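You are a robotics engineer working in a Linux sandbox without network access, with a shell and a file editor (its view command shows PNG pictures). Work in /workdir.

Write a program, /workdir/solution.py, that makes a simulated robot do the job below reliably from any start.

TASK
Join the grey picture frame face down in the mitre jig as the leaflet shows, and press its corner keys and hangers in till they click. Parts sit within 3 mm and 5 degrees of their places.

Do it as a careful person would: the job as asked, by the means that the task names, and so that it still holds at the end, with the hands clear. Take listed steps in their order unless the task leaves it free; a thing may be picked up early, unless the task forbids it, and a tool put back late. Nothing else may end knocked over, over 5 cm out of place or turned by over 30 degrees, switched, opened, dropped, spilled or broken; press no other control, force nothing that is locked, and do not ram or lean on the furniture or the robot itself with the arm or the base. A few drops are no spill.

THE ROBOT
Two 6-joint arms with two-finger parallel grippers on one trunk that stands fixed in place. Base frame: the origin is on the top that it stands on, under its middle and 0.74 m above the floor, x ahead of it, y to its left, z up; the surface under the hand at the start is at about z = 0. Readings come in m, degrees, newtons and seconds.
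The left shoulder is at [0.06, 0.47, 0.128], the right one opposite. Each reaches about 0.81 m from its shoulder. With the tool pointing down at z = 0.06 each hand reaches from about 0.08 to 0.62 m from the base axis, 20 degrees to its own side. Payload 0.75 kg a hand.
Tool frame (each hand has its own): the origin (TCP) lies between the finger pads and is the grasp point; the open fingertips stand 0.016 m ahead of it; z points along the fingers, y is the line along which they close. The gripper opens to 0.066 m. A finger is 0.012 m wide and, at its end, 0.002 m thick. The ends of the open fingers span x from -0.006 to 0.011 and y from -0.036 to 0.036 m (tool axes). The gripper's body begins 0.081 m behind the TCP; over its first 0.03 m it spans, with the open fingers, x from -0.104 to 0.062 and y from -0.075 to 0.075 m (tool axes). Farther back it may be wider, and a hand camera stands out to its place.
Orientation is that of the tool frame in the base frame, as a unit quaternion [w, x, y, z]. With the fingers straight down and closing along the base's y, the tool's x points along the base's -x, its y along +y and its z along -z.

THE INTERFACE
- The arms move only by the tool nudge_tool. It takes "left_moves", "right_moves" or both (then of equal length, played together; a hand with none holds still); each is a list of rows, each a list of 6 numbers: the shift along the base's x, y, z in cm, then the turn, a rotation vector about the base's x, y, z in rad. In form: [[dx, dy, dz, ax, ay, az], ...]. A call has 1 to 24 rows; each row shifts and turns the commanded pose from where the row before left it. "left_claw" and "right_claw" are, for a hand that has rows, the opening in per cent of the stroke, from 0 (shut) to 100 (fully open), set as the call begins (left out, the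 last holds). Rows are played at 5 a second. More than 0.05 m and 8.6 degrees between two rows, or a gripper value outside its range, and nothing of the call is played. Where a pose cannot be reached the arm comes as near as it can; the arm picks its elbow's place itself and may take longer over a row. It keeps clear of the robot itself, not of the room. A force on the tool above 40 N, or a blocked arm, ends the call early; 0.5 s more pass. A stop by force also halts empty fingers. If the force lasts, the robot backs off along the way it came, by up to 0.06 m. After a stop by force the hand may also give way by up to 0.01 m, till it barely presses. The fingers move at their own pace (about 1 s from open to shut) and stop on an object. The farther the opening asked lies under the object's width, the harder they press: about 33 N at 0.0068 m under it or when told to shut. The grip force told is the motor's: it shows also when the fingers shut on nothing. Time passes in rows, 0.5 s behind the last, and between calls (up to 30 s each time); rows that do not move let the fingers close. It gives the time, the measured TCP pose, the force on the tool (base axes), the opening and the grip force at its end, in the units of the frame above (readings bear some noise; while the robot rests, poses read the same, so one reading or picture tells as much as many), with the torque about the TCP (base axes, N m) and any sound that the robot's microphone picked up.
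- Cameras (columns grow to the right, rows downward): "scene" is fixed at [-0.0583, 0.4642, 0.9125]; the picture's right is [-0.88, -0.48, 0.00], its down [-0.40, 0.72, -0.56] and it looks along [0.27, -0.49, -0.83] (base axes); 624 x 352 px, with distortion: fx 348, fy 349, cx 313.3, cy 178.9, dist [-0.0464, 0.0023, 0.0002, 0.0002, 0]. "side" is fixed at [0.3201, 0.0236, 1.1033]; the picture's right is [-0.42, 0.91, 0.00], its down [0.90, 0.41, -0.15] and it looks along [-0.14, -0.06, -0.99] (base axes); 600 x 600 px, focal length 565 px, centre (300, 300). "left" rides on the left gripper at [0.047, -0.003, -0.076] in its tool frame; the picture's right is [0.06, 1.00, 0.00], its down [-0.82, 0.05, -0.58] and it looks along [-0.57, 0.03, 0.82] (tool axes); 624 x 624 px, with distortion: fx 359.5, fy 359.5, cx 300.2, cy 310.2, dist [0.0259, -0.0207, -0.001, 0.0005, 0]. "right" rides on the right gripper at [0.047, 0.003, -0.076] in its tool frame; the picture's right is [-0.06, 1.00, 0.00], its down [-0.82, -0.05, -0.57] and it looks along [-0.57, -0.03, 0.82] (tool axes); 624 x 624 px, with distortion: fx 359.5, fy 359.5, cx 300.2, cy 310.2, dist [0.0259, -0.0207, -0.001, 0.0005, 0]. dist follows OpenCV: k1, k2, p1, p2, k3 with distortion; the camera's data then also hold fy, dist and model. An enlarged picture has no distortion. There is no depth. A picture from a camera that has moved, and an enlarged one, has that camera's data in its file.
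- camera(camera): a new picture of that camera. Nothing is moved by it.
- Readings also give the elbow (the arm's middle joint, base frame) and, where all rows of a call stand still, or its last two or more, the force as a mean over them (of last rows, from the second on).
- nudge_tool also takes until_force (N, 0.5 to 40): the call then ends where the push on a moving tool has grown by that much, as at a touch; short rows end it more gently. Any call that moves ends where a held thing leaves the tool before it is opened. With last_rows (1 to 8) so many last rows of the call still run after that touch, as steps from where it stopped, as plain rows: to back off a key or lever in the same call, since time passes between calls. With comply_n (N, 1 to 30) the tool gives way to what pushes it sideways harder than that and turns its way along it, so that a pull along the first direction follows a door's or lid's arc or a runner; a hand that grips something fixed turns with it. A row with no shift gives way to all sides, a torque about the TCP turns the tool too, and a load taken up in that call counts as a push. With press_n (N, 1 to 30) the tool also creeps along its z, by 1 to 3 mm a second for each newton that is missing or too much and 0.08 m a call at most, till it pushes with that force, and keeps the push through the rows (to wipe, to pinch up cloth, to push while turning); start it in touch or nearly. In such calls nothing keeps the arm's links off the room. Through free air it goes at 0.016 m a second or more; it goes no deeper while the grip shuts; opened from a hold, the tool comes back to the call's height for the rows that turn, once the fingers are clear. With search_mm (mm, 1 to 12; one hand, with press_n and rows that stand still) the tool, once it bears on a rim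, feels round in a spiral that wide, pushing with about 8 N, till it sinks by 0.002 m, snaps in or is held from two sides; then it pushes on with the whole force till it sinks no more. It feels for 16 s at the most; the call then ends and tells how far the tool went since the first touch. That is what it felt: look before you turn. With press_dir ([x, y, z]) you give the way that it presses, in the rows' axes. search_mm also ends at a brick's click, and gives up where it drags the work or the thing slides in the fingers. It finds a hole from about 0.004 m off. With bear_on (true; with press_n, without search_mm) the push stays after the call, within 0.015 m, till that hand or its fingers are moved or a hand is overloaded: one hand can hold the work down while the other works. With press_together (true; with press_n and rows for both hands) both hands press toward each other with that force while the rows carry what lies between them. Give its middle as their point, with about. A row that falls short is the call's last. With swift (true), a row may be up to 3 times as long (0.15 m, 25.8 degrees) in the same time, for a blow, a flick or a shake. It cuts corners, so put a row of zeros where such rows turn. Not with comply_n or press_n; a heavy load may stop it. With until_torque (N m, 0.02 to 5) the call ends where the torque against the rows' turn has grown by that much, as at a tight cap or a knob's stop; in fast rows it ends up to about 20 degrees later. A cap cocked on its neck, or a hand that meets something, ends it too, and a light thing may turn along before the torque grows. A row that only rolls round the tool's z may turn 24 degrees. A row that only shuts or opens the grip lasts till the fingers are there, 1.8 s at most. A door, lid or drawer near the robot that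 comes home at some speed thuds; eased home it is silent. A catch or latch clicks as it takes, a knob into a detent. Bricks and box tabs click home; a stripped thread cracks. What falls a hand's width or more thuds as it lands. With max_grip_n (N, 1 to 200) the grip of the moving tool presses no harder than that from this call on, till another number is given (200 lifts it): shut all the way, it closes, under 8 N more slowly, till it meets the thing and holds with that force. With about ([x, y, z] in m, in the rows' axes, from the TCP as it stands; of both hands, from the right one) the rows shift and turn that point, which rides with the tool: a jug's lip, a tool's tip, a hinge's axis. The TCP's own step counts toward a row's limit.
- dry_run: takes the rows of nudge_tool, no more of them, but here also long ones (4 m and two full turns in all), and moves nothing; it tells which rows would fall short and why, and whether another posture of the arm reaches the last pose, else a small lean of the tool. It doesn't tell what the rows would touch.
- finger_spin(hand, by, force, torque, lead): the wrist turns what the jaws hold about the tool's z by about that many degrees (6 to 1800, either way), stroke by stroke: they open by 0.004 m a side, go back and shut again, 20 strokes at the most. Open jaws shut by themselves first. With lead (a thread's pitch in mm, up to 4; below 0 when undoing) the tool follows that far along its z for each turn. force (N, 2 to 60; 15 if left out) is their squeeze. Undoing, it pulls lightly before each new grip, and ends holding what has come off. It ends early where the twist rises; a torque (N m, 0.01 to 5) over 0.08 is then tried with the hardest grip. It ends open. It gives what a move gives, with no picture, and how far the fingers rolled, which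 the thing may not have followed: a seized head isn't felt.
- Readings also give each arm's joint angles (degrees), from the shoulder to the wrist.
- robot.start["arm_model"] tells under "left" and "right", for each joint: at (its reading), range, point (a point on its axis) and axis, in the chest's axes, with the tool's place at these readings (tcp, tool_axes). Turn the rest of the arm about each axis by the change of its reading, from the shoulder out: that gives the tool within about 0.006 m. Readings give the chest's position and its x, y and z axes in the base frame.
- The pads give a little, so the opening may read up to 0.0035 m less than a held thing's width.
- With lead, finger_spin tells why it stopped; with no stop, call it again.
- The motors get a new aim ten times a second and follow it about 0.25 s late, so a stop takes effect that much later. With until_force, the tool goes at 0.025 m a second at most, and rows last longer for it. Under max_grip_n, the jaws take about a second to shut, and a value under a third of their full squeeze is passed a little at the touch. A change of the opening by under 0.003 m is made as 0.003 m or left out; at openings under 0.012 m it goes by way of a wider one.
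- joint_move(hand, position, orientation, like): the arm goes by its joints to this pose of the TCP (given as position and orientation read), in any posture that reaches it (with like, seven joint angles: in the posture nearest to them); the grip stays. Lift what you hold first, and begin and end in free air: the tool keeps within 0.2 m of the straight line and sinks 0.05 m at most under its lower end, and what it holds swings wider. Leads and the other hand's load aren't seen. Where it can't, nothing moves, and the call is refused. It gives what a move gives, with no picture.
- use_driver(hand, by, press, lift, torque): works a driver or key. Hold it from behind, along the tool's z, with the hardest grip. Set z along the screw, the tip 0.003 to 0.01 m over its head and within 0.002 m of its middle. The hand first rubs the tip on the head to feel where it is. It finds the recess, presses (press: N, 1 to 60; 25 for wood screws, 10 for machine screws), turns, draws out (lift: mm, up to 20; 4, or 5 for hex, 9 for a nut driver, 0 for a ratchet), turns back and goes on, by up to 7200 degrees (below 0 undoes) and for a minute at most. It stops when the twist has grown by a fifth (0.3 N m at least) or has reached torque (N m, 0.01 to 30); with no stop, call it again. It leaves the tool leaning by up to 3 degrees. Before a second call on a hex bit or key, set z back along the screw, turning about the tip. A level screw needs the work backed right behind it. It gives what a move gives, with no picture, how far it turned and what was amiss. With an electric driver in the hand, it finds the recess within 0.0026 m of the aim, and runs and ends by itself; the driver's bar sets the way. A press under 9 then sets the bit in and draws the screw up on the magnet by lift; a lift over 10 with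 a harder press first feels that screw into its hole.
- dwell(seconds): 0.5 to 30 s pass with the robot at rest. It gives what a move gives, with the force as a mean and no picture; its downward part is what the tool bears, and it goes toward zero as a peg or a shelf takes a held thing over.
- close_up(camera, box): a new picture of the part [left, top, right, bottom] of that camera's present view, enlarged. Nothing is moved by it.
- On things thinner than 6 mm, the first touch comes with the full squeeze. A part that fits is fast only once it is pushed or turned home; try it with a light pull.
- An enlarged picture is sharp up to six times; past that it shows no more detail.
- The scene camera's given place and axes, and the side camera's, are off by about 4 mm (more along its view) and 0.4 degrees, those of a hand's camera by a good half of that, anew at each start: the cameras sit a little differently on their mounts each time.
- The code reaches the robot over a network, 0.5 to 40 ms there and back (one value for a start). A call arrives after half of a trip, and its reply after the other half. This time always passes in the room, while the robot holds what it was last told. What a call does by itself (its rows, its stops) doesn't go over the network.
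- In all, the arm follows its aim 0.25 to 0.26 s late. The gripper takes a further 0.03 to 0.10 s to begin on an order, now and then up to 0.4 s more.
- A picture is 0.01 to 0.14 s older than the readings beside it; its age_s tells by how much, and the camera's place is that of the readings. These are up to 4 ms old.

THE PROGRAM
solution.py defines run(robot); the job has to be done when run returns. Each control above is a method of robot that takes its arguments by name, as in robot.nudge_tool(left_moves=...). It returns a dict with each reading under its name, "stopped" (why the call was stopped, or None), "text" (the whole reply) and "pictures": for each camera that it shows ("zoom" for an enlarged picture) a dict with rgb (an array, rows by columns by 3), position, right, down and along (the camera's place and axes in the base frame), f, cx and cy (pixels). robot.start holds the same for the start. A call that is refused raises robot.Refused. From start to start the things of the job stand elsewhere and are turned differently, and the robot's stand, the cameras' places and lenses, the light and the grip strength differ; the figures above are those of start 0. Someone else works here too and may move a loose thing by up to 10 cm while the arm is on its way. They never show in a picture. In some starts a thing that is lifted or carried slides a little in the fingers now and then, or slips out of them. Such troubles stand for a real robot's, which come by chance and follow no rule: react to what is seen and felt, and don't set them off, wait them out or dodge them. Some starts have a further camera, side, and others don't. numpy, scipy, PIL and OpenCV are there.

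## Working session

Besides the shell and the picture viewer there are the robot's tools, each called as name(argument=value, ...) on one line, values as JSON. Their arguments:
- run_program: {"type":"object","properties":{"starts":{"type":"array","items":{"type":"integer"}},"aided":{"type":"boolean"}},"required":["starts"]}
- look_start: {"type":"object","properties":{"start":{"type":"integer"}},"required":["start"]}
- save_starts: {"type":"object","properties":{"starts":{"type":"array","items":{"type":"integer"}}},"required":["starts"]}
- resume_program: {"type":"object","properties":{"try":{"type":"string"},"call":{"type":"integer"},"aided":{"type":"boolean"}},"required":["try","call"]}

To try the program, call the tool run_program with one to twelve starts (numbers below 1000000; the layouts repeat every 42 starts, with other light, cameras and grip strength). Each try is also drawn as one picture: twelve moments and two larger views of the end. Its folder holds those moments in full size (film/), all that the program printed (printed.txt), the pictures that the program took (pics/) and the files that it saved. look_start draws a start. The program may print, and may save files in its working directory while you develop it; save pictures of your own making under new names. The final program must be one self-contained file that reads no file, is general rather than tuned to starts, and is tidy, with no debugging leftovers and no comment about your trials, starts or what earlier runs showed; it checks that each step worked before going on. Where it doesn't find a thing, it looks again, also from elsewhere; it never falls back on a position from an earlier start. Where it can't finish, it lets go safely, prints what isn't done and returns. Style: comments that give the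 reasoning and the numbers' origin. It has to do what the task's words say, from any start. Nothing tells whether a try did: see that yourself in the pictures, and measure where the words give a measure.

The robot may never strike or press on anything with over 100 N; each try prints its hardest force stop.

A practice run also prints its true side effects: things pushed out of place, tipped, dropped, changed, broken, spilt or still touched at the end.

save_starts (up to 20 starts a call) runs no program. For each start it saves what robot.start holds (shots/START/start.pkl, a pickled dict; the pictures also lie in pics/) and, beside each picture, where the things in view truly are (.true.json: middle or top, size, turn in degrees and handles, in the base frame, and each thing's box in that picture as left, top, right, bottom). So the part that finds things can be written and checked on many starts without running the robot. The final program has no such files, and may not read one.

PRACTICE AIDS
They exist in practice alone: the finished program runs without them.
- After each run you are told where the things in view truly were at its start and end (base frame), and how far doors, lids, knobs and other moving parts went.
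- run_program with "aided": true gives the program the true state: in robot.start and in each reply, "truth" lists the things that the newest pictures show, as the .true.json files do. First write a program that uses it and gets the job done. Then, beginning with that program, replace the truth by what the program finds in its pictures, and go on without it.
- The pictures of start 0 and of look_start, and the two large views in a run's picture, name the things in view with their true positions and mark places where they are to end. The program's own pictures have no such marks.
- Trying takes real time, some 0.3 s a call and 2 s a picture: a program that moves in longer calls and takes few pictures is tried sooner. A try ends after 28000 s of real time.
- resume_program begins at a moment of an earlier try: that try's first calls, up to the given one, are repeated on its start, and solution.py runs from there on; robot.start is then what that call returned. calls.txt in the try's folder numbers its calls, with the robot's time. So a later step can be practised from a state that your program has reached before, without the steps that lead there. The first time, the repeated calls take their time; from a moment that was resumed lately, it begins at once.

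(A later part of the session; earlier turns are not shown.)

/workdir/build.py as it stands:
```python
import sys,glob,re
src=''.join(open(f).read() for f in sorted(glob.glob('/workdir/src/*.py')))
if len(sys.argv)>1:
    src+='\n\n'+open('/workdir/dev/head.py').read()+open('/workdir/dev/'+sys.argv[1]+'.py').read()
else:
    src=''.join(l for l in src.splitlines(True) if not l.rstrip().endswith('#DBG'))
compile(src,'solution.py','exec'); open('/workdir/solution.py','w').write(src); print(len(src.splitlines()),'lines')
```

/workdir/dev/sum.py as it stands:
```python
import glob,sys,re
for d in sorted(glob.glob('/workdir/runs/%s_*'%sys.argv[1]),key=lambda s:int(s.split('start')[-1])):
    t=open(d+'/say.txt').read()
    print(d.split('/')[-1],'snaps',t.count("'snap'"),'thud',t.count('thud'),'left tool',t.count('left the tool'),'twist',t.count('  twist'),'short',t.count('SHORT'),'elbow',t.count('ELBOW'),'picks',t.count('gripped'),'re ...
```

run_program(starts=[107,108,109,111,114,116], aided=true)

```text
start 107: the program ran to its end; ended at 628 s after 352 calls; force stops 0; side effects: none; picture: runs/048_start107/film.png
truly, at the start (base frame, m): plain long moulding middle [0.29, 0.236, 0.016], turned -3.0 degrees; plain short moulding middle [0.312, 0.388, 0.016], turned -145.0 degrees; drilled long moulding middle [0.293, 0.296, 0.016], turned -3.0 degrees; drilled short moulding middle [0.287, 0.176, 0.016], turned -3.0 degrees; corner key middle [0.178, -0.285, 0.012], turned 23.0 degrees; corner key middle [0.261, -0.3, 0.015], turned 167.0 degrees; corner key middle [0.353, -0.383, 0.015], turned 106.0 degrees; corner key middle [0.441, -0.334, 0.009], turned -174.0 degrees; bridge hanger middle [0.408, -0.422, 0.005], turned 44.0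 degrees; bridge hanger middle [0.286, -0.385, 0.011], turned 165.0 degrees; mitre jig middle [0.29, -0.03, 0.014], turned -90.0 degrees; fittings board middle [0.303, -0.307, 0.009], turned -93.0 degrees; moulding board middle [0.291, 0.266, 0.003], turned -93.0 degrees; joining leaflet middle [0.58, -0.011, 0.133], turned -91.0 degrees
truly, at the end (base frame, m): plain long moulding middle [0.215, -0.029, 0.024], turned -90.0 degrees; plain short moulding middle [0.29, -0.136, 0.024], turned 0.0 degrees; drilled long moulding middle [0.366, -0.03, 0.024], turned 90.0 degrees; drilled short moulding middle [0.291, 0.076, 0.024], turned 180.0 degrees; corner key middle [0.224, -0.126, 0.035], turned 0.0 degrees; corner key middle [0.357, 0.067, 0.034], turned 179.0 degrees; corner key middle [0.357, -0.126, 0.034], turned 90.0 degrees; corner key middle [0.224, 0.067, 0.035], turned -90.0 degrees; bridge hanger middle [0.291, 0.079, 0.035], turned -180.0 degrees; bridge hanger middle [0.369, -0.03, 0.035], turned 90.0 degrees; fittings board middle [0.302, -0.309, 0.009], turned -93.0 degrees; moulding board middle [0.291, 0.266, 0.003], turned -93.0 degrees; lantern plinth middle [0.554, -0.513, 0.012], turned -61.0 degrees
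Setback: the corner key is not where it was
Setback: the corner key has slipped
Setback: the corner key is not where it was
Setback: the corner key is not where it was
The frame is joined; all keys and hangers are in.

start 108: the program ran to its end; ended at 631 s after 372 calls; force stops 3, the hardest at 40 N; side effects: none; picture: runs/048_start108/film.png
truly, at the start (base frame, m): plain long moulding middle [0.309, 0.261, 0.016], turned -4.0 degrees; plain short moulding middle [0.276, 0.385, 0.016], turned -6.0 degrees; drilled long moulding middle [0.313, 0.321, 0.016], turned -4.0 degrees; drilled short moulding middle [0.32, 0.196, 0.016], turned 0.0 degrees; corner key middle [0.295, -0.216, 0.012], turned 9.0 degrees; corner key middle [0.235, -0.405, 0.015], turned -112.0 degrees; corner key middle [0.365, -0.41, 0.012], turned -142.0 degrees; corner key middle [0.425, -0.239, 0.009], turned -48.0 degrees; bridge hanger middle [0.423, -0.407, 0.005], turned 34.0 degrees; bridge hanger middle [0.311, -0.298, 0.011], turned -35.0 degrees; fittings board middle [0.307, -0.313, 0.009], turned -87.0 degrees; mitre jig middle [0.29, -0.03, 0.014], turned -90.0 degrees; joining leaflet middle [0.574, -0.039, 0.133], turned -90.0 degrees; moulding board middle [0.311, 0.291, 0.003], turned -94.0 degrees; lantern plinth middle [0.582, -0.486, 0.012], turned -80.0 degrees
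truly, at the end (base frame, m): plain long moulding middle [0.214, -0.03, 0.024], turned -90.0 degrees; plain short moulding middle [0.291, -0.136, 0.024], turned 0.0 degrees; drilled long moulding middle [0.367, -0.03, 0.024], turned 90.0 degrees; drilled short moulding middle [0.291, 0.076, 0.024], turned -180.0 degrees; corner key middle [0.357, 0.066, 0.035], turned -179.0 degrees; corner key middle [0.224, 0.066, 0.035], turned -90.0 degrees; corner key middle [0.224, -0.126, 0.034], turned 1.0 degrees; corner key middle [0.357, -0.127, 0.035], turned 91.0 degrees; bridge hanger middle [0.37, -0.03, 0.035], turned 91.0 degrees; bridge hanger middle [0.291, 0.079, 0.035], turned 0.0 degrees; fittings board middle [0.307, -0.314, 0.009], turned -87.0 degrees; moulding board middle [0.311, 0.291, 0.003], turned -94.0 degrees; lantern plinth middle [0.582, -0.486, 0.012], turned -80.0 degrees
Setback: the corner key is not where it was
The frame is joined; all keys and hangers are in.

start 109: the program ran to its end; ended at 588 s after 349 calls; force stops 0; side effects: none; picture: runs/048_start109/film.png
truly, at the start (base frame, m): plain long moulding middle [0.3, 0.262, 0.016], turned -9.0 degrees; plain short moulding middle [0.318, 0.38, 0.016], turned -9.0 degrees; drilled long moulding middle [0.309, 0.321, 0.016], turned -9.0 degrees; drilled short moulding middle [0.29, 0.203, 0.016], turned -9.0 degrees; corner key middle [0.251, -0.374, 0.015], turned 42.0 degrees; corner key middle [0.347, -0.429, 0.009], turned 179.0 degrees; corner key middle [0.333, -0.251, 0.017], turned -91.0 degrees; corner key middle [0.227, -0.281, 0.016], turned 178.0 degrees; bridge hanger middle [0.39, -0.336, 0.011], turned -97.0 degrees; bridge hanger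 middle [0.405, -0.408, 0.011], turned 138.0 degrees; mitre jig middle [0.29, -0.03, 0.014], turned -90.0 degrees; fittings board middle [0.325, -0.308, 0.009], turned -91.0 degrees; joining leaflet middle [0.575, -0.03, 0.133], turned -90.0 degrees; moulding board middle [0.304, 0.291, 0.003], turned -99.0 degrees; lantern plinth middle [0.558, -0.492, 0.012], turned -78.0 degrees
truly, at the end (base frame, m): plain long moulding middle [0.214, -0.03, 0.024], turned -90.0 degrees; plain short moulding middle [0.29, -0.136, 0.024], turned 0.0 degrees; drilled long moulding middle [0.367, -0.029, 0.024], turned 90.0 degrees; drilled short moulding middle [0.29, 0.077, 0.024], turned 180.0 degrees; corner key middle [0.356, 0.067, 0.034], turned -179.0 degrees; corner key middle [0.224, 0.067, 0.035], turned -90.0 degrees; corner key middle [0.224, -0.126, 0.034], turned -1.0 degrees; corner key middle [0.357, -0.126, 0.034], turned 91.0 degrees; bridge hanger middle [0.37, -0.029, 0.035], turned 90.0 degrees; bridge hanger middle [0.29, 0.08, 0.035], turned 180.0 degrees; fittings board middle [0.325, -0.308, 0.009], turned -91.0 degrees; moulding board middle [0.304, 0.291, 0.003], turned -99.0 degrees; lantern plinth middle [0.558, -0.492, 0.012], turned -78.0 degrees
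Setback: the fingers don't get down beside the corner key
The frame is joined; all keys and hangers are in.

start 111: the program ran to its end; ended at 652 s after 371 calls; force stops 1, the hardest at 40 N; side effects: none; picture: runs/048_start111/film.png
truly, at the start (base frame, m): plain long moulding middle [0.281, 0.244, 0.016], turned -6.0 degrees; plain short moulding middle [0.349, 0.388, 0.016], turned -177.0 degrees; drilled long moulding middle [0.288, 0.303, 0.016], turned -6.0 degrees; drilled short moulding middle [0.275, 0.184, 0.016], turned -6.0 degrees; corner key middle [0.238, -0.252, 0.017], turned -90.0 degrees; corner key middle [0.339, -0.297, 0.015], turned -177.0 degrees; corner key middle [0.295, -0.423, 0.009], turned -102.0 degrees; corner key middle [0.246, -0.415, 0.012], turned -174.0 degrees; bridge hanger middle [0.337, -0.213, 0.011], turned -36.0 degrees; bridge hanger middle [0.36, -0.358, 0.011], turned -107.0 degrees; mitre jig middle [0.29, -0.03, 0.014], turned -90.0 degrees; fittings board middle [0.31, -0.31, 0.009], turned -90.0 degrees; joining leaflet middle [0.554, 0.077, 0.133], turned -90.0 degrees; moulding board middle [0.284, 0.273, 0.003], turned -96.0 degrees; lantern plinth middle [0.59, -0.53, 0.012], turned -103.0 degrees
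truly, at the end (base frame, m): plain long moulding middle [0.214, -0.031, 0.024], turned -90.0 degrees; plain short moulding middle [0.29, -0.136, 0.024], turned 0.0 degrees; drilled long moulding middle [0.366, -0.031, 0.024], turned 90.0 degrees; drilled short moulding middle [0.289, 0.075, 0.024], turned -180.0 degrees; corner key middle [0.224, -0.127, 0.034], turned 1.0 degrees; corner key middle [0.356, 0.066, 0.034], turned -179.0 degrees; corner key middle [0.357, -0.127, 0.034], turned 90.0 degrees; corner key middle [0.223, 0.066, 0.034], turned -91.0 degrees; bridge hanger middle [0.289, 0.078, 0.035], turned 0.0 degrees; bridge hanger middle [0.369, -0.031, 0.035], turned 92.0 degrees; fittings board middle [0.308, -0.312, 0.009], turned -90.0 degrees; moulding board middle [0.284, 0.273, 0.003], turned -96.0 degrees; lantern plinth middle [0.59, -0.53, 0.012], turned -103.0 degrees
Setback: the corner key does not lie as it seemed
The frame is joined; all keys and hangers are in.

start 114: the program ran to its end; ended at 655 s after 369 calls; force stops 0; side effects: none; picture: runs/048_start114/film.png
truly, at the start (base frame, m): plain long moulding middle [0.283, 0.251, 0.016], turned -5.0 degrees; plain short moulding middle [0.358, 0.386, 0.016], turned 13.0 degrees; drilled long moulding middle [0.289, 0.311, 0.016], turned -5.0 degrees; drilled short moulding middle [0.277, 0.191, 0.016], turned -5.0 degrees; corner key middle [0.327, -0.421, 0.012], turned -40.0 degrees; corner key middle [0.249, -0.389, 0.015], turned 71.0 degrees; corner key middle [0.314, -0.25, 0.017], turned -86.0 degrees; corner key middle [0.432, -0.286, 0.009], turned -30.0 degrees; bridge hanger middle [0.282, -0.324, 0.011], turned -98.0 degrees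; bridge hanger middle [0.181, -0.266, 0.009], turned 36.0 degrees; mitre jig middle [0.29, -0.03, 0.014], turned -90.0 degrees; fittings board middle [0.31, -0.308, 0.009], turned -86.0 degrees; lantern plinth middle [0.543, -0.474, 0.012], turned -97.0 degrees; joining leaflet middle [0.578, -0.05, 0.133], turned -89.0 degrees; moulding board middle [0.286, 0.281, 0.003], turned -95.0 degrees
truly, at the end (base frame, m): plain long moulding middle [0.214, -0.03, 0.024], turned -90.0 degrees; plain short moulding middle [0.29, -0.136, 0.024], turned 0.0 degrees; drilled long moulding middle [0.366, -0.031, 0.024], turned 90.0 degrees; drilled short moulding middle [0.29, 0.075, 0.024], turned -180.0 degrees; corner key middle [0.356, 0.066, 0.034], turned -179.0 degrees; corner key middle [0.223, 0.067, 0.034], turned -91.0 degrees; corner key middle [0.224, -0.126, 0.034], turned 0.0 degrees; corner key middle [0.357, -0.127, 0.034], turned 90.0 degrees; bridge hanger middle [0.369, -0.031, 0.035], turned 90.0 degrees; bridge hanger middle [0.29, 0.078, 0.035], turned 1.0 degrees; fittings board middle [0.309, -0.308, 0.009], turned -86.0 degrees; moulding board middle [0.286, 0.281, 0.003], turned -95.0 degrees; lantern plinth middle [0.543, -0.474, 0.012], turned -97.0 degrees
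Setback: the corner key is not where it was
The frame is joined; all keys and hangers are in.

start 116: the program ran to its end; ended at 756 s after 423 calls; force stops 0; side effects: none; picture: runs/048_start116/film.png
truly, at the start (base frame, m): plain long moulding middle [0.31, 0.344, 0.016], turned -2.0 degrees; plain short moulding middle [0.252, 0.497, 0.016], turned -177.0 degrees; drilled long moulding middle [0.312, 0.404, 0.016], turned -2.0 degrees; drilled short moulding middle [0.308, 0.284, 0.016], turned -2.0 degrees; corner key middle [0.426, -0.226, 0.012], turned 172.0 degrees; corner key middle [0.434, -0.299, 0.009], turned -27.0 degrees; corner key middle [0.318, -0.152, 0.017], turned -90.0 degrees; corner key middle [0.251, -0.206, 0.016], turned -93.0 degrees; bridge hanger middle [0.413, -0.144, 0.011], turned 81.0 degrees; bridge hanger middle [0.228, -0.321, 0.009], turned 47.0 degrees; mitre jig middle [0.29, 0.07, 0.014], turned -90.0 degrees; fittings board middle [0.31, -0.21, 0.009], turned -90.0 degrees; moulding board middle [0.311, 0.374, 0.003], turned -92.0 degrees; joining leaflet middle [0.58, 0.062, 0.133], turned -91.0 degrees
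truly, at the end (base frame, m): plain long moulding middle [0.214, 0.071, 0.024], turned -90.0 degrees; plain short moulding middle [0.29, -0.036, 0.024], turned 0.0 degrees; drilled long moulding middle [0.366, 0.07, 0.024], turned 90.0 degrees; drilled short moulding middle [0.291, 0.176, 0.024], turned 180.0 degrees; corner key middle [0.223, 0.167, 0.035], turned -91.0 degrees; corner key middle [0.357, -0.026, 0.034], turned 91.0 degrees; corner key middle [0.224, -0.027, 0.035], turned -1.0 degrees; corner key middle [0.357, 0.166, 0.035], turned 179.0 degrees; bridge hanger middle [0.369, 0.07, 0.035], turned -90.0 degrees; bridge hanger middle [0.291, 0.179, 0.035], turned 180.0 degrees; moulding board middle [0.311, 0.374, 0.003], turned -92.0 degrees; fittings board middle [0.309, -0.212, 0.009], turned -90.0 degrees; lantern plinth middle [0.602, -0.442, 0.012], turned -94.0 degrees
Setback: the corner key is not where it was
Setback: the far hanger is not in its holes
The frame is joined; all keys and hangers are in.
```

```bash
cd /workdir; python build.py; cmp solution.py dev/final_045.py && echo "final restored"; python dev/sum.py 048
```

```text
2065 lines
final restored
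048_start107 snaps 6 thud 0 left tool 0 twist 0 short 0 elbow 0 picks 12 rest 1 press 1 hunt 0 looks 93 force 0
048_start108 snaps 6 thud 0 left tool 0 twist 0 short 0 elbow 0 picks 12 rest 2 press 1 hunt 0 looks 102 force 3
048_start109 snaps 6 thud 0 left tool 0 twist 0 short 3 elbow 0 picks 12 rest 2 press 1 hunt 1 looks 93 force 0
048_start111 snaps 6 thud 0 left tool 0 twist 0 short 0 elbow 0 picks 12 rest 2 press 2 hunt 0 looks 97 force 1
048_start114 snaps 6 thud 0 left tool 0 twist 0 short 0 elbow 0 picks 13 rest 3 press 2 hunt 0 looks 102 force 0
048_start116 snaps 6 thud 0 left tool 0 twist 0 short 0 elbow 0 picks 15 rest 4 press 0 hunt 3 looks 116 force 0
```

run_program(starts=[118,119,120,121])

```text
start 118: the program ran to its end; ended at 640 s after 342 calls; force stops 0; side effects: none; picture: runs/049_start118/film.png
truly, at the start (base frame, m): plain long moulding middle [0.295, 0.334, 0.016], turned -3.0 degrees; plain short moulding middle [0.322, 0.501, 0.014], turned -177.0 degrees; drilled long moulding middle [0.298, 0.394, 0.016], turned -3.0 degrees; drilled short moulding middle [0.292, 0.274, 0.016], turned -3.0 degrees; corner key middle [0.436, -0.106, 0.012], turned -95.0 degrees; corner key middle [0.291, -0.128, 0.016], turned 164.0 degrees; corner key middle [0.299, -0.196, 0.015], turned -75.0 degrees; corner key middle [0.429, -0.178, 0.012], turned -177.0 degrees; bridge hanger middle [0.286, -0.293, 0.009], turned -49.0 degrees; bridge hanger middle [0.439, -0.285, 0.009], turned 168.0 degrees; fittings board middle [0.318, -0.197, 0.009], turned -93.0 degrees; mitre jig middle [0.29, 0.07, 0.014], turned -90.0 degrees; moulding board middle [0.297, 0.364, 0.003], turned -93.0 degrees; joining leaflet middle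 [0.575, 0.07, 0.133], turned -90.0 degrees; lantern plinth middle [0.531, -0.423, 0.012], turned -93.0 degrees
truly, at the end (base frame, m): plain long moulding middle [0.214, 0.07, 0.024], turned -90.0 degrees; plain short moulding middle [0.29, -0.036, 0.024], turned 0.0 degrees; drilled long moulding middle [0.366, 0.07, 0.024], turned 90.0 degrees; drilled short moulding middle [0.291, 0.176, 0.024], turned -180.0 degrees; corner key middle [0.224, 0.166, 0.034], turned -91.0 degrees; corner key middle [0.224, -0.027, 0.035], turned 1.0 degrees; corner key middle [0.357, 0.166, 0.035], turned -179.0 degrees; corner key middle [0.357, -0.027, 0.034], turned 89.0 degrees; bridge hanger middle [0.369, 0.07, 0.035], turned 89.0 degrees; bridge hanger middle [0.291, 0.179, 0.035], turned 0.0 degrees; moulding board middle [0.297, 0.364, 0.003], turned -93.0 degrees; lantern plinth middle [0.531, -0.423, 0.012], turned -93.0 degrees; fittings board middle [0.318, -0.197, 0.009], turned -93.0 degrees
Setback: the moulding is not where it was
Setback: the hanger does not lie as it seemed
Setback: the hanger is not where it was
The frame is joined; all keys and hangers are in.

start 119: the program ran to its end; ended at 669 s after 386 calls; force stops 0; side effects: none; picture: runs/049_start119/film.png
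truly, at the start (base frame, m): plain long moulding middle [0.309, 0.249, 0.016], turned 3.0 degrees; plain short moulding middle [0.302, 0.369, 0.016], turned 3.0 degrees; drilled long moulding middle [0.305, 0.309, 0.016], turned 3.0 degrees; drilled short moulding middle [0.312, 0.189, 0.016], turned 3.0 degrees; corner key middle [0.428, -0.229, 0.012], turned -53.0 degrees; corner key middle [0.187, -0.25, 0.012], turned 169.0 degrees; corner key middle [0.266, -0.307, 0.015], turned 177.0 degrees; corner key middle [0.283, -0.405, 0.012], turned -83.0 degrees; bridge hanger middle [0.194, -0.197, 0.009], turned -173.0 degrees; bridge hanger middle [0.44, -0.374, 0.009], turned 102.0 degrees; fittings board middle [0.31, -0.31, 0.009], turned -90.0 degrees; moulding board middle [0.307, 0.279, 0.003], turned -87.0 degrees; mitre jig middle [0.29, -0.03, 0.014], turned -90.0 degrees; joining leaflet middle [0.575, -0.03, 0.133], turned -90.0 degrees; lantern plinth middle [0.593, -0.517, 0.012], turned -77.0 degrees
truly, at the end (base frame, m): plain long moulding middle [0.214, -0.031, 0.024], turned -90.0 degrees; plain short moulding middle [0.29, -0.136, 0.024], turned 0.0 degrees; drilled long moulding middle [0.367, -0.031, 0.024], turned 90.0 degrees; drilled short moulding middle [0.291, 0.076, 0.024], turned -180.0 degrees; corner key middle [0.224, -0.127, 0.034], turned -1.0 degrees; corner key middle [0.357, -0.127, 0.034], turned 91.0 degrees; corner key middle [0.357, 0.066, 0.034], turned -179.0 degrees; corner key middle [0.224, 0.066, 0.035], turned -90.0 degrees; bridge hanger middle [0.291, 0.079, 0.035], turned -180.0 degrees; bridge hanger middle [0.37, -0.031, 0.035], turned 90.0 degrees; fittings board middle [0.31, -0.31, 0.009], turned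 -90.0 degrees; moulding board middle [0.307, 0.279, 0.003], turned -87.0 degrees; lantern plinth middle [0.593, -0.517, 0.012], turned -77.0 degrees
Setback: the corner key does not lie as it seemed
The frame is joined; all keys and hangers are in.

start 120: the program ran to its end; ended at 1969 s after 483 calls; force stops 0; side effects: none; picture: runs/049_start120/film.png
truly, at the start (base frame, m): plain long moulding middle [0.325, 0.244, 0.016], turned 1.0 degrees; plain short moulding middle [0.35, 0.364, 0.016], turned 167.0 degrees; drilled long moulding middle [0.213, 0.295, 0.016], turned 3.0 degrees; drilled short moulding middle [0.326, 0.184, 0.016], turned 1.0 degrees; corner key middle [0.362, -0.41, 0.012], turned -169.0 degrees; corner key middle [0.265, -0.309, 0.015], turned -1.0 degrees; corner key middle [0.296, -0.212, 0.012], turned 4.0 degrees; corner key middle [0.376, -0.347, 0.015], turned 134.0 degrees; bridge hanger middle [0.255, -0.393, 0.011], turned -19.0 degrees; bridge hanger middle [0.355, -0.27, 0.011], turned 56.0 degrees; mitre jig middle [0.29, -0.03, 0.014], turned -90.0 degrees; fittings board middle [0.31, -0.31, 0.009], turned -90.0 degrees; joining leaflet middle [0.585, -0.055, 0.133], turned -90.0 degrees; moulding board middle [0.324, 0.274, 0.003], turned -89.0 degrees; lantern plinth middle [0.597, -0.491, 0.012], turned -88.0 degrees
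truly, at the end (base frame, m): plain long moulding middle [0.325, 0.244, 0.016], turned 1.0 degrees; plain short moulding middle [0.35, 0.364, 0.016], turned 167.0 degrees; drilled long moulding middle [0.232, 0.304, 0.016], turned 11.0 degrees; drilled short moulding middle [0.326, 0.184, 0.016], turned 1.0 degrees; corner key middle [0.362, -0.41, 0.012], turned -169.0 degrees; corner key middle [0.265, -0.309, 0.015], turned -1.0 degrees; corner key middle [0.296, -0.212, 0.012], turned 4.0 degrees; corner key middle [0.376, -0.347, 0.015], turned 134.0 degrees; bridge hanger middle [0.255, -0.393, 0.011], turned -19.0 degrees; bridge hanger middle [0.355, -0.27, 0.011], turned 56.0 degrees; fittings board middle [0.31, -0.31, 0.009], turned -90.0 degrees; moulding board middle [0.324, 0.274, 0.003], turned -89.0 degrees; lantern plinth middle [0.597, -0.491, 0.012], turned -88.0 degrees
Setback: the left arm was stopped in row 4 (left hand): the held thing left the tool; the commanded pose is now the measured one
Setback: no moulding that is needed can be found
Setback: no moulding that is needed can be found
Setback: no moulding that is needed can be found
Setback: no moulding that is needed can be found
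Setback: no moulding that is needed can be found
Not done: drilled long moulding, plain long moulding, drilled short moulding, plain short moulding, near right corner key, far right corner key, far left corner key, near left corner key, far hanger, left hanger

start 121: the program ran to its end; ended at 578 s after 343 calls; force stops 0; side effects: none; picture: runs/049_start121/film.png
truly, at the start (base frame, m): plain long moulding middle [0.289, 0.259, 0.016], turned -12.0 degrees; plain short moulding middle [0.383, 0.392, 0.016], turned -173.0 degrees; drilled long moulding middle [0.302, 0.318, 0.016], turned -12.0 degrees; drilled short moulding middle [0.277, 0.2, 0.016], turned -12.0 degrees; corner key middle [0.242, -0.306, 0.016], turned -11.0 degrees; corner key middle [0.265, -0.372, 0.015], turned -44.0 degrees; corner key middle [0.344, -0.215, 0.012], turned 161.0 degrees; corner key middle [0.399, -0.314, 0.015], turned 82.0 degrees; bridge hanger middle [0.316, -0.313, 0.011], turned -25.0 degrees; bridge hanger middle [0.38, -0.369, 0.018], turned -93.0 degrees; mitre jig middle [0.29, -0.03, 0.014], turned -90.0 degrees; joining leaflet middle [0.56, -0.093, 0.133], turned -89.0 degrees; fittings board middle [0.303, -0.324, 0.009], turned -93.0 degrees; moulding board middle [0.295, 0.288, 0.003], turned -102.0 degrees
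truly, at the end (base frame, m): plain long moulding middle [0.214, -0.03, 0.024], turned -90.0 degrees; plain short moulding middle [0.29, -0.136, 0.024], turned 0.0 degrees; drilled long moulding middle [0.366, -0.029, 0.024], turned 90.0 degrees; drilled short moulding middle [0.29, 0.077, 0.024], turned -180.0 degrees; corner key middle [0.223, 0.067, 0.035], turned -91.0 degrees; corner key middle [0.223, -0.126, 0.035], turned 0.0 degrees; corner key middle [0.356, 0.067, 0.034], turned -179.0 degrees; corner key middle [0.356, -0.125, 0.034], turned 90.0 degrees; bridge hanger middle [0.29, 0.08, 0.035], turned -180.0 degrees; bridge hanger middle [0.369, -0.029, 0.035], turned -90.0 degrees; fittings board middle [0.296, -0.323, 0.009], turned -94.0 degrees; moulding board middle [0.295, 0.288, 0.003], turned -102.0 degrees; lantern plinth middle [0.571, -0.484, 0.012], turned -64.0 degrees
Setback: the moulding has slipped
The frame is joined; all keys and hangers are in.
```

```bash
cd /workdir; cmp solution.py dev/final_045.py && echo final; head -70 runs/049_start120/calls.txt | tr '\n' ';'; echo; ls runs/049_start120/pics | grep png | head -40 | tr '\n' ' '; cat dev/off.py dev/t8.py dev/head.py
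```

```text
final
1 2.9 s nudge_tool;2 4.8 s nudge_tool;3 4.8 s camera;4 7.3 s nudge_tool;5 7.3 s camera;6 9.8 s nudge_tool;7 9.8 s camera;8 12.2 s nudge_tool;9 12.3 s camera;10 18.4 s nudge_tool;11 22.8 s nudge_tool;12 22.8 s camera;13 25.3 s nudge_tool;14 25.4 s camera;15 27.9 s nudge_tool;16 27.9 s camera;17 30.4 s nudge_tool;18 30.4 s camera;19 63.3 s nudge_tool;20 66.4 s nudge_tool;21 66.4 s camera;22 68.2 s nudge_tool;23 68.2 s camera;24 69.9 s nudge_tool;25 71.0 s nudge_tool;26 72.4 s nudge_tool;27 73.3 s nudge_tool;28 74.8 s nudge_tool;29 74.8 s camera;30 77.2 s nudge_tool;31 82.8 s nudge_tool;32 83.6 s nudge_tool;33 83.6 s camera;34 91.4 s nudge_tool;35 97.2 s nudge_tool;36 98.5 s nudge_tool;37 98.6 s camera;38 109.3 s nudge_tool;39 110.8 s nudge_tool;40 114.5 s nudge_tool;41 114.5 s camera;42 130.1 s nudge_tool;43 130.1 s camera;44 138.1 s nudge_tool;45 140.4 s nudge_tool;46 140.5 s camera;47 148.4 s nudge_tool;48 153.9 s nudge_tool;49 155.2 s nudge_tool;50 155.2 s camera;51 165.7 s nudge_tool;52 167.3 s nudge_tool;53 169.7 s nudge_tool;54 169.7 s camera;55 180.3 s nudge_tool;56 181.3 s nudge_tool;57 181.3 s camera;58 190.4 s nudge_tool;59 192.1 s nudge_tool;60 197.5 s nudge_tool;61 198.7 s nudge_tool;62 198.7 s camera;63 209.7 s nudge_tool;64 211.4 s nudge_tool;65 211.5 s camera;66 220.6 s nudge_tool;67 223.6 s nudge_tool;68 223.6 s camera;69 227.3 s nudge_tool;70 227.3 s camera;
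000_left.png 000_right.png 000_scene.png 000_side.png 003_left.png 006_left.png 008_left.png 010_left.png 014_right.png 017_right.png 019_right.png 022_right.png 026_left.png 028_left.png 035_left.png 041_left.png 047_right.png 052_left.png 055_left.png 059_left.png 064_right.png 069_left.png 073_left.png 079_right.png 083_right.png 087_left.png 089_left.png 091_left.png 095_right.png 098_right.png 100_right.png 102_right.png 107_left.png 109_left.png 112_left.png 117_right.png 121_right.png 124_left.png 127_left.png 129_left.png """Offline bench: restore the state before a look and run the present code on the logged picture."""
import glob,pickle,cv2,numpy as np,types,os
src=''.join(open(f).read() for f in sorted(glob.glob('/workdir/src/*.py')))
LOG=[]
def say(*a): LOG.append(' '.join(map(str,a)))
hear=stage=debug=snapshot=lambda *a:None
exec(compile(src,'src','exec'),globals())
np.set_printoptions(precision=1,suppress=True,linewidth=190,floatmode='fixed')
SH=[m[1] for m in MOULDINGS]+[KEY,HANGER,JIG,MOULDING_BOARD,FITTINGS_BOARD]; KD=[LENGTHS]*4+[KEYS,HANGERS,JIGS,BOARDS,BOARDS]
def pk(f):
    out=[]
    with open(f,'rb') as h:
        while True:
            try: out.append(pickle.load(h))
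            except (EOFError,pickle.UnpicklingError): return out
class Run:
    def __init__(s,name):
        s.name=name; d='/workdir/runs/'+name; s.L=pk(d+'/log.pkl'); s.snaps={x['n']:x for x in pk(d+'/snap.pkl')}; s.start=s.L[0][2]
    def picture(s,n):
        p=dict(next(iter(s.L[n][2]['pictures'].values()))); p['rgb']=cv2.imdecode(p['rgb'],1); return p
    def truth(s,n):
        while not s.L[n][2].get('truth'): n-=1
        return s.L[n][2]['truth']
    def restore(s,n):
        x=s.snaps[n]; b=Bench(s); b.picture=lambda arm:s.picture(n)
        def th(d):
            t=Thing(KD[d['shape']],SH[d['shape']],d['T'],d['cov']); t.anchor=d['anchor']; t.camera=d['vpose']; t.home=d.get('home',False); return t
        b.landmarks=[th(d) for d in x['landmarks']]; b.parts=[th(d) for d in x['parts']]; c=b.calibration
        for t in b.landmarks: c.add(t,t.T)
        c.state,c.cov,c.doubt,c.seen_from=x['state'].copy(),x['cov'].copy(),x['doubt'],dict(x['seen']); b.fixed[1:]=[(LEAFLET,T) for T in x['leaf']]
        b.fallen={k for k in KD if k.name in x.get('fallen',())}
        arm=next(a for a in b.arms if a.side==x['side']); arm.q,arm.opening,arm.tips,arm.table=x['q'],x['opening'],x['tips'],x['table']
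        arm.load=x['load'] and th(x['load']); return b,arm
    def nearest(s,n,b,thing,T):
        """true thing nearest to pose T, and the error in the jig's frame (mm), yaw error, tilt and true tilt"""
        jig=[t for t in s.start['truth'] if t['name']=='mitre jig'][0]; J=placed(*(np.array(jig['centre'][:2])*1000),0,jig['yaw']+90); T=J@inv(b.jig.T)@T
        m=apply(T,thing.shape.middle); c=[u for u in s.truth(n) if u['name'].endswith(thing.kind.name)]
        if not c: return None
        u=min(c,key=lambda u:norm(m-u['centre']))
        return u,(m-u['centre'])/MM,(np.degrees(np.arctan2(T[1,0],T[0,0]))-u['yaw']+90)%180-90,np.degrees(np.arccos(np.clip(T[2,2],-1,1)))
def crop(view,shape,Ts,size=300,mask=None,gain=1.5,label=''):
    c=view.project(apply(Ts[0],shape.middle)); r=max(shape.radius*view.f/apply(Ts[0],shape.middle)[2]*1.25,30); k=size/2/r
    M=np.array([[k,0,size/2-k*c[0]],[0,k,size/2-k*c[1]]])
    im=np.clip(view.rgb[:,:,::-1]*gain,0,255).astype('u1') if mask is None else np.repeat((mask*200*np.maximum(view.valid,.4)).astype('u1')[...,None],3,2)
    im=cv2.warpAffine(im,M,(size,size),flags=cv2.INTER_CUBIC)
    for T,col in zip(Ts,[(0,255,0),(255,0,255),(255,255,0)]):
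        for u in visible_edges(view,shape,T)[1]@M[:,:2].T+M[:,2]: cv2.circle(im,(int(round(u[0]*16)),int(round(u[1]*16))),10,col,-1,cv2.LINE_AA,4)
    cv2.putText(im,label,(2,14),0,0.45,(0,255,255),1); return im
from dbg import sheet
from off import *
import sys
r=Run(sys.argv[1])
for n in sorted(r.snaps):
    if int(sys.argv[2])<=n<=int(sys.argv[3]):
        b,arm=r.restore(n); LOG.clear(); b.look(arm)
        for i,l in enumerate(LOG):
            if sys.argv[4] in l and ('track' in l or 'FORGET' in l): print(n,LOG[i-1].strip()[:60],'|',' '.join(l.split())[:120])
import pickle as _pickle, time as _time, os as _os, traceback as _tb
REC=None
def say(*a):
    with open('say.txt','a') as f: print(*a,file=f)
def hear(r):
    k=[x for x in r if 'sound' in x or 'hear' in x or 'microphone' in x]
    if k or r['stopped']: say('      #%d'%REC.n,{x:r[x] for x in k},r['stopped'])
def stage(job):
    say('== stage #%d t=%.0f wall %.0f %dMB'%(REC.n,REC.last['time_s'],_time.time()-REC.t0,__import__('resource').getrusage(0).ru_maxrss/1024),[s.name for s in job.unfinished()[0]])
def debug(bench,view):
    im=np.clip(view.rgb[:,:,::-1]*1.25,0,255).astype('u1'); arm=view.arm; back=inv(view.pose); sc=1.5
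    im=cv2.resize(im,None,fx=sc,fy=sc,interpolation=cv2.INTER_CUBIC)
    for t in bench.landmarks+bench.parts+[arm.load]*bool(arm.load):
        T=arm.tips@t.T if t is arm.load else back@t.T
        idx,px,n=visible_edges(view,t.shape,T,bench.covers(view,t))
        col=(0,255,0) if t is arm.load else (255,255,0) if t in bench.landmarks else (255,0,255) if t.seen_in(view) else (0,0,255)
        for u in (px+0.5)*sc-0.5: cv2.circle(im,(int(round(u[0]*16)),int(round(u[1]*16))),9,col,-1,cv2.LINE_AA,4)
    n=getattr(view,'n',REC.n); cv2.putText(im,'%d %s'%(n,arm.side),(4,20),0,0.7,(0,255,255),1)
    _os.makedirs('v',exist_ok=True); k=len(_os.listdir('v')); cv2.imwrite('v/%04d_%03d.jpg'%(n,k),im,[cv2.IMWRITE_JPEG_QUALITY,88])
    say('    picture #%d'%n,arm.side,'tips',arm.hand()[:3,3]/MM)
    tr=REC.truth
    if tr and bench.jig and view.q is arm.q:
        jig=[t for t in REC.first if t['name']=='mitre jig']
        off=np.r_[bench.jig.T[:2,3]-jig[0]['centre'][:2],0] if jig else np.zeros(3)
        for t in bench.parts+[arm.load]*bool(arm.load):
            T=arm.hand()@t.T if t is arm.load else t.T; m=apply(T,t.shape.middle)-off
            if t is not arm.load and (not t.seen_in(view) or norm(m-arm.hand()[:3,3])>.07): continue
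            c=[u for u in tr if u['name'].endswith(t.kind.name)]
            if c:
                u=min(c,key=lambda u:norm(m-u['centre'])); yaw=(np.degrees(np.arctan2(T[1,0],T[0,0]))-u['yaw']+90)%180-90
                say('      truth','LOAD' if t is arm.load else '',u['name'],np.array(u['centre'])/MM,u['yaw'],u['tilt'],'err',(m-u['centre'])/MM,'dyaw %.1f tilt %.1f'%(yaw,np.degrees(np.arccos(np.clip(T[2,2],-1,1)))))
_SH=[m[1] for m in MOULDINGS]+[KEY,HANGER,JIG,MOULDING_BOARD,FITTINGS_BOARD]
def snapshot(b,arm):
    if REC is None: return
    th=lambda t: t and dict(shape=[s is t.shape for s in _SH].index(True),T=t.T,cov=t.cov,anchor=t.anchor,vpose=t.camera,home=t.home)
    c=b.calibration
    with open('snap.pkl','ab') as out: _pickle.dump(dict(n=REC.n+1,side=arm.side,q=arm.q,opening=arm.opening,tips=arm.tips,table=arm.table,load=th(arm.load),parts=[th(t) for t in b.parts],
      landmarks=[th(t) for t in b.landmarks],state=c.state,cov=c.cov,doubt=c.doubt,seen=c.seen_from,fallen=[k.name for k in b.fallen],leaf=[T for _,T in b.fixed[1:]]),out)
class Recorder:
    def __init__(s,robot):
        global REC
        REC=s; s.r=robot; s.start=robot.start; s.Refused=robot.Refused; s.f=open('log.pkl','wb'); s.n=0; s.w('start',{},robot.start); s.last=robot.start; s.first=s.truth=robot.start.get('truth'); s.t0=_time.time()
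    def w(s,name,kw,r):
        d=dict(r); d['pictures']={c:dict(p,rgb=cv2.imencode('.png',p['rgb'],[cv2.IMWRITE_PNG_COMPRESSION,1])[1]) for c,p in (r.get('pictures') or {}).items()}
        _pickle.dump((name,kw,d),s.f); s.f.flush()
    def __getattr__(s,name):
        def call(**kw):
            r=getattr(s.r,name)(**kw); s.n+=1; s.w(name,kw,r)
            if 'time_s' in r: s.last=r
            if r.get('truth'): s.truth=r['truth']
            return r
        return call
np.set_printoptions(precision=1,suppress=True,linewidth=190,floatmode='fixed')
```

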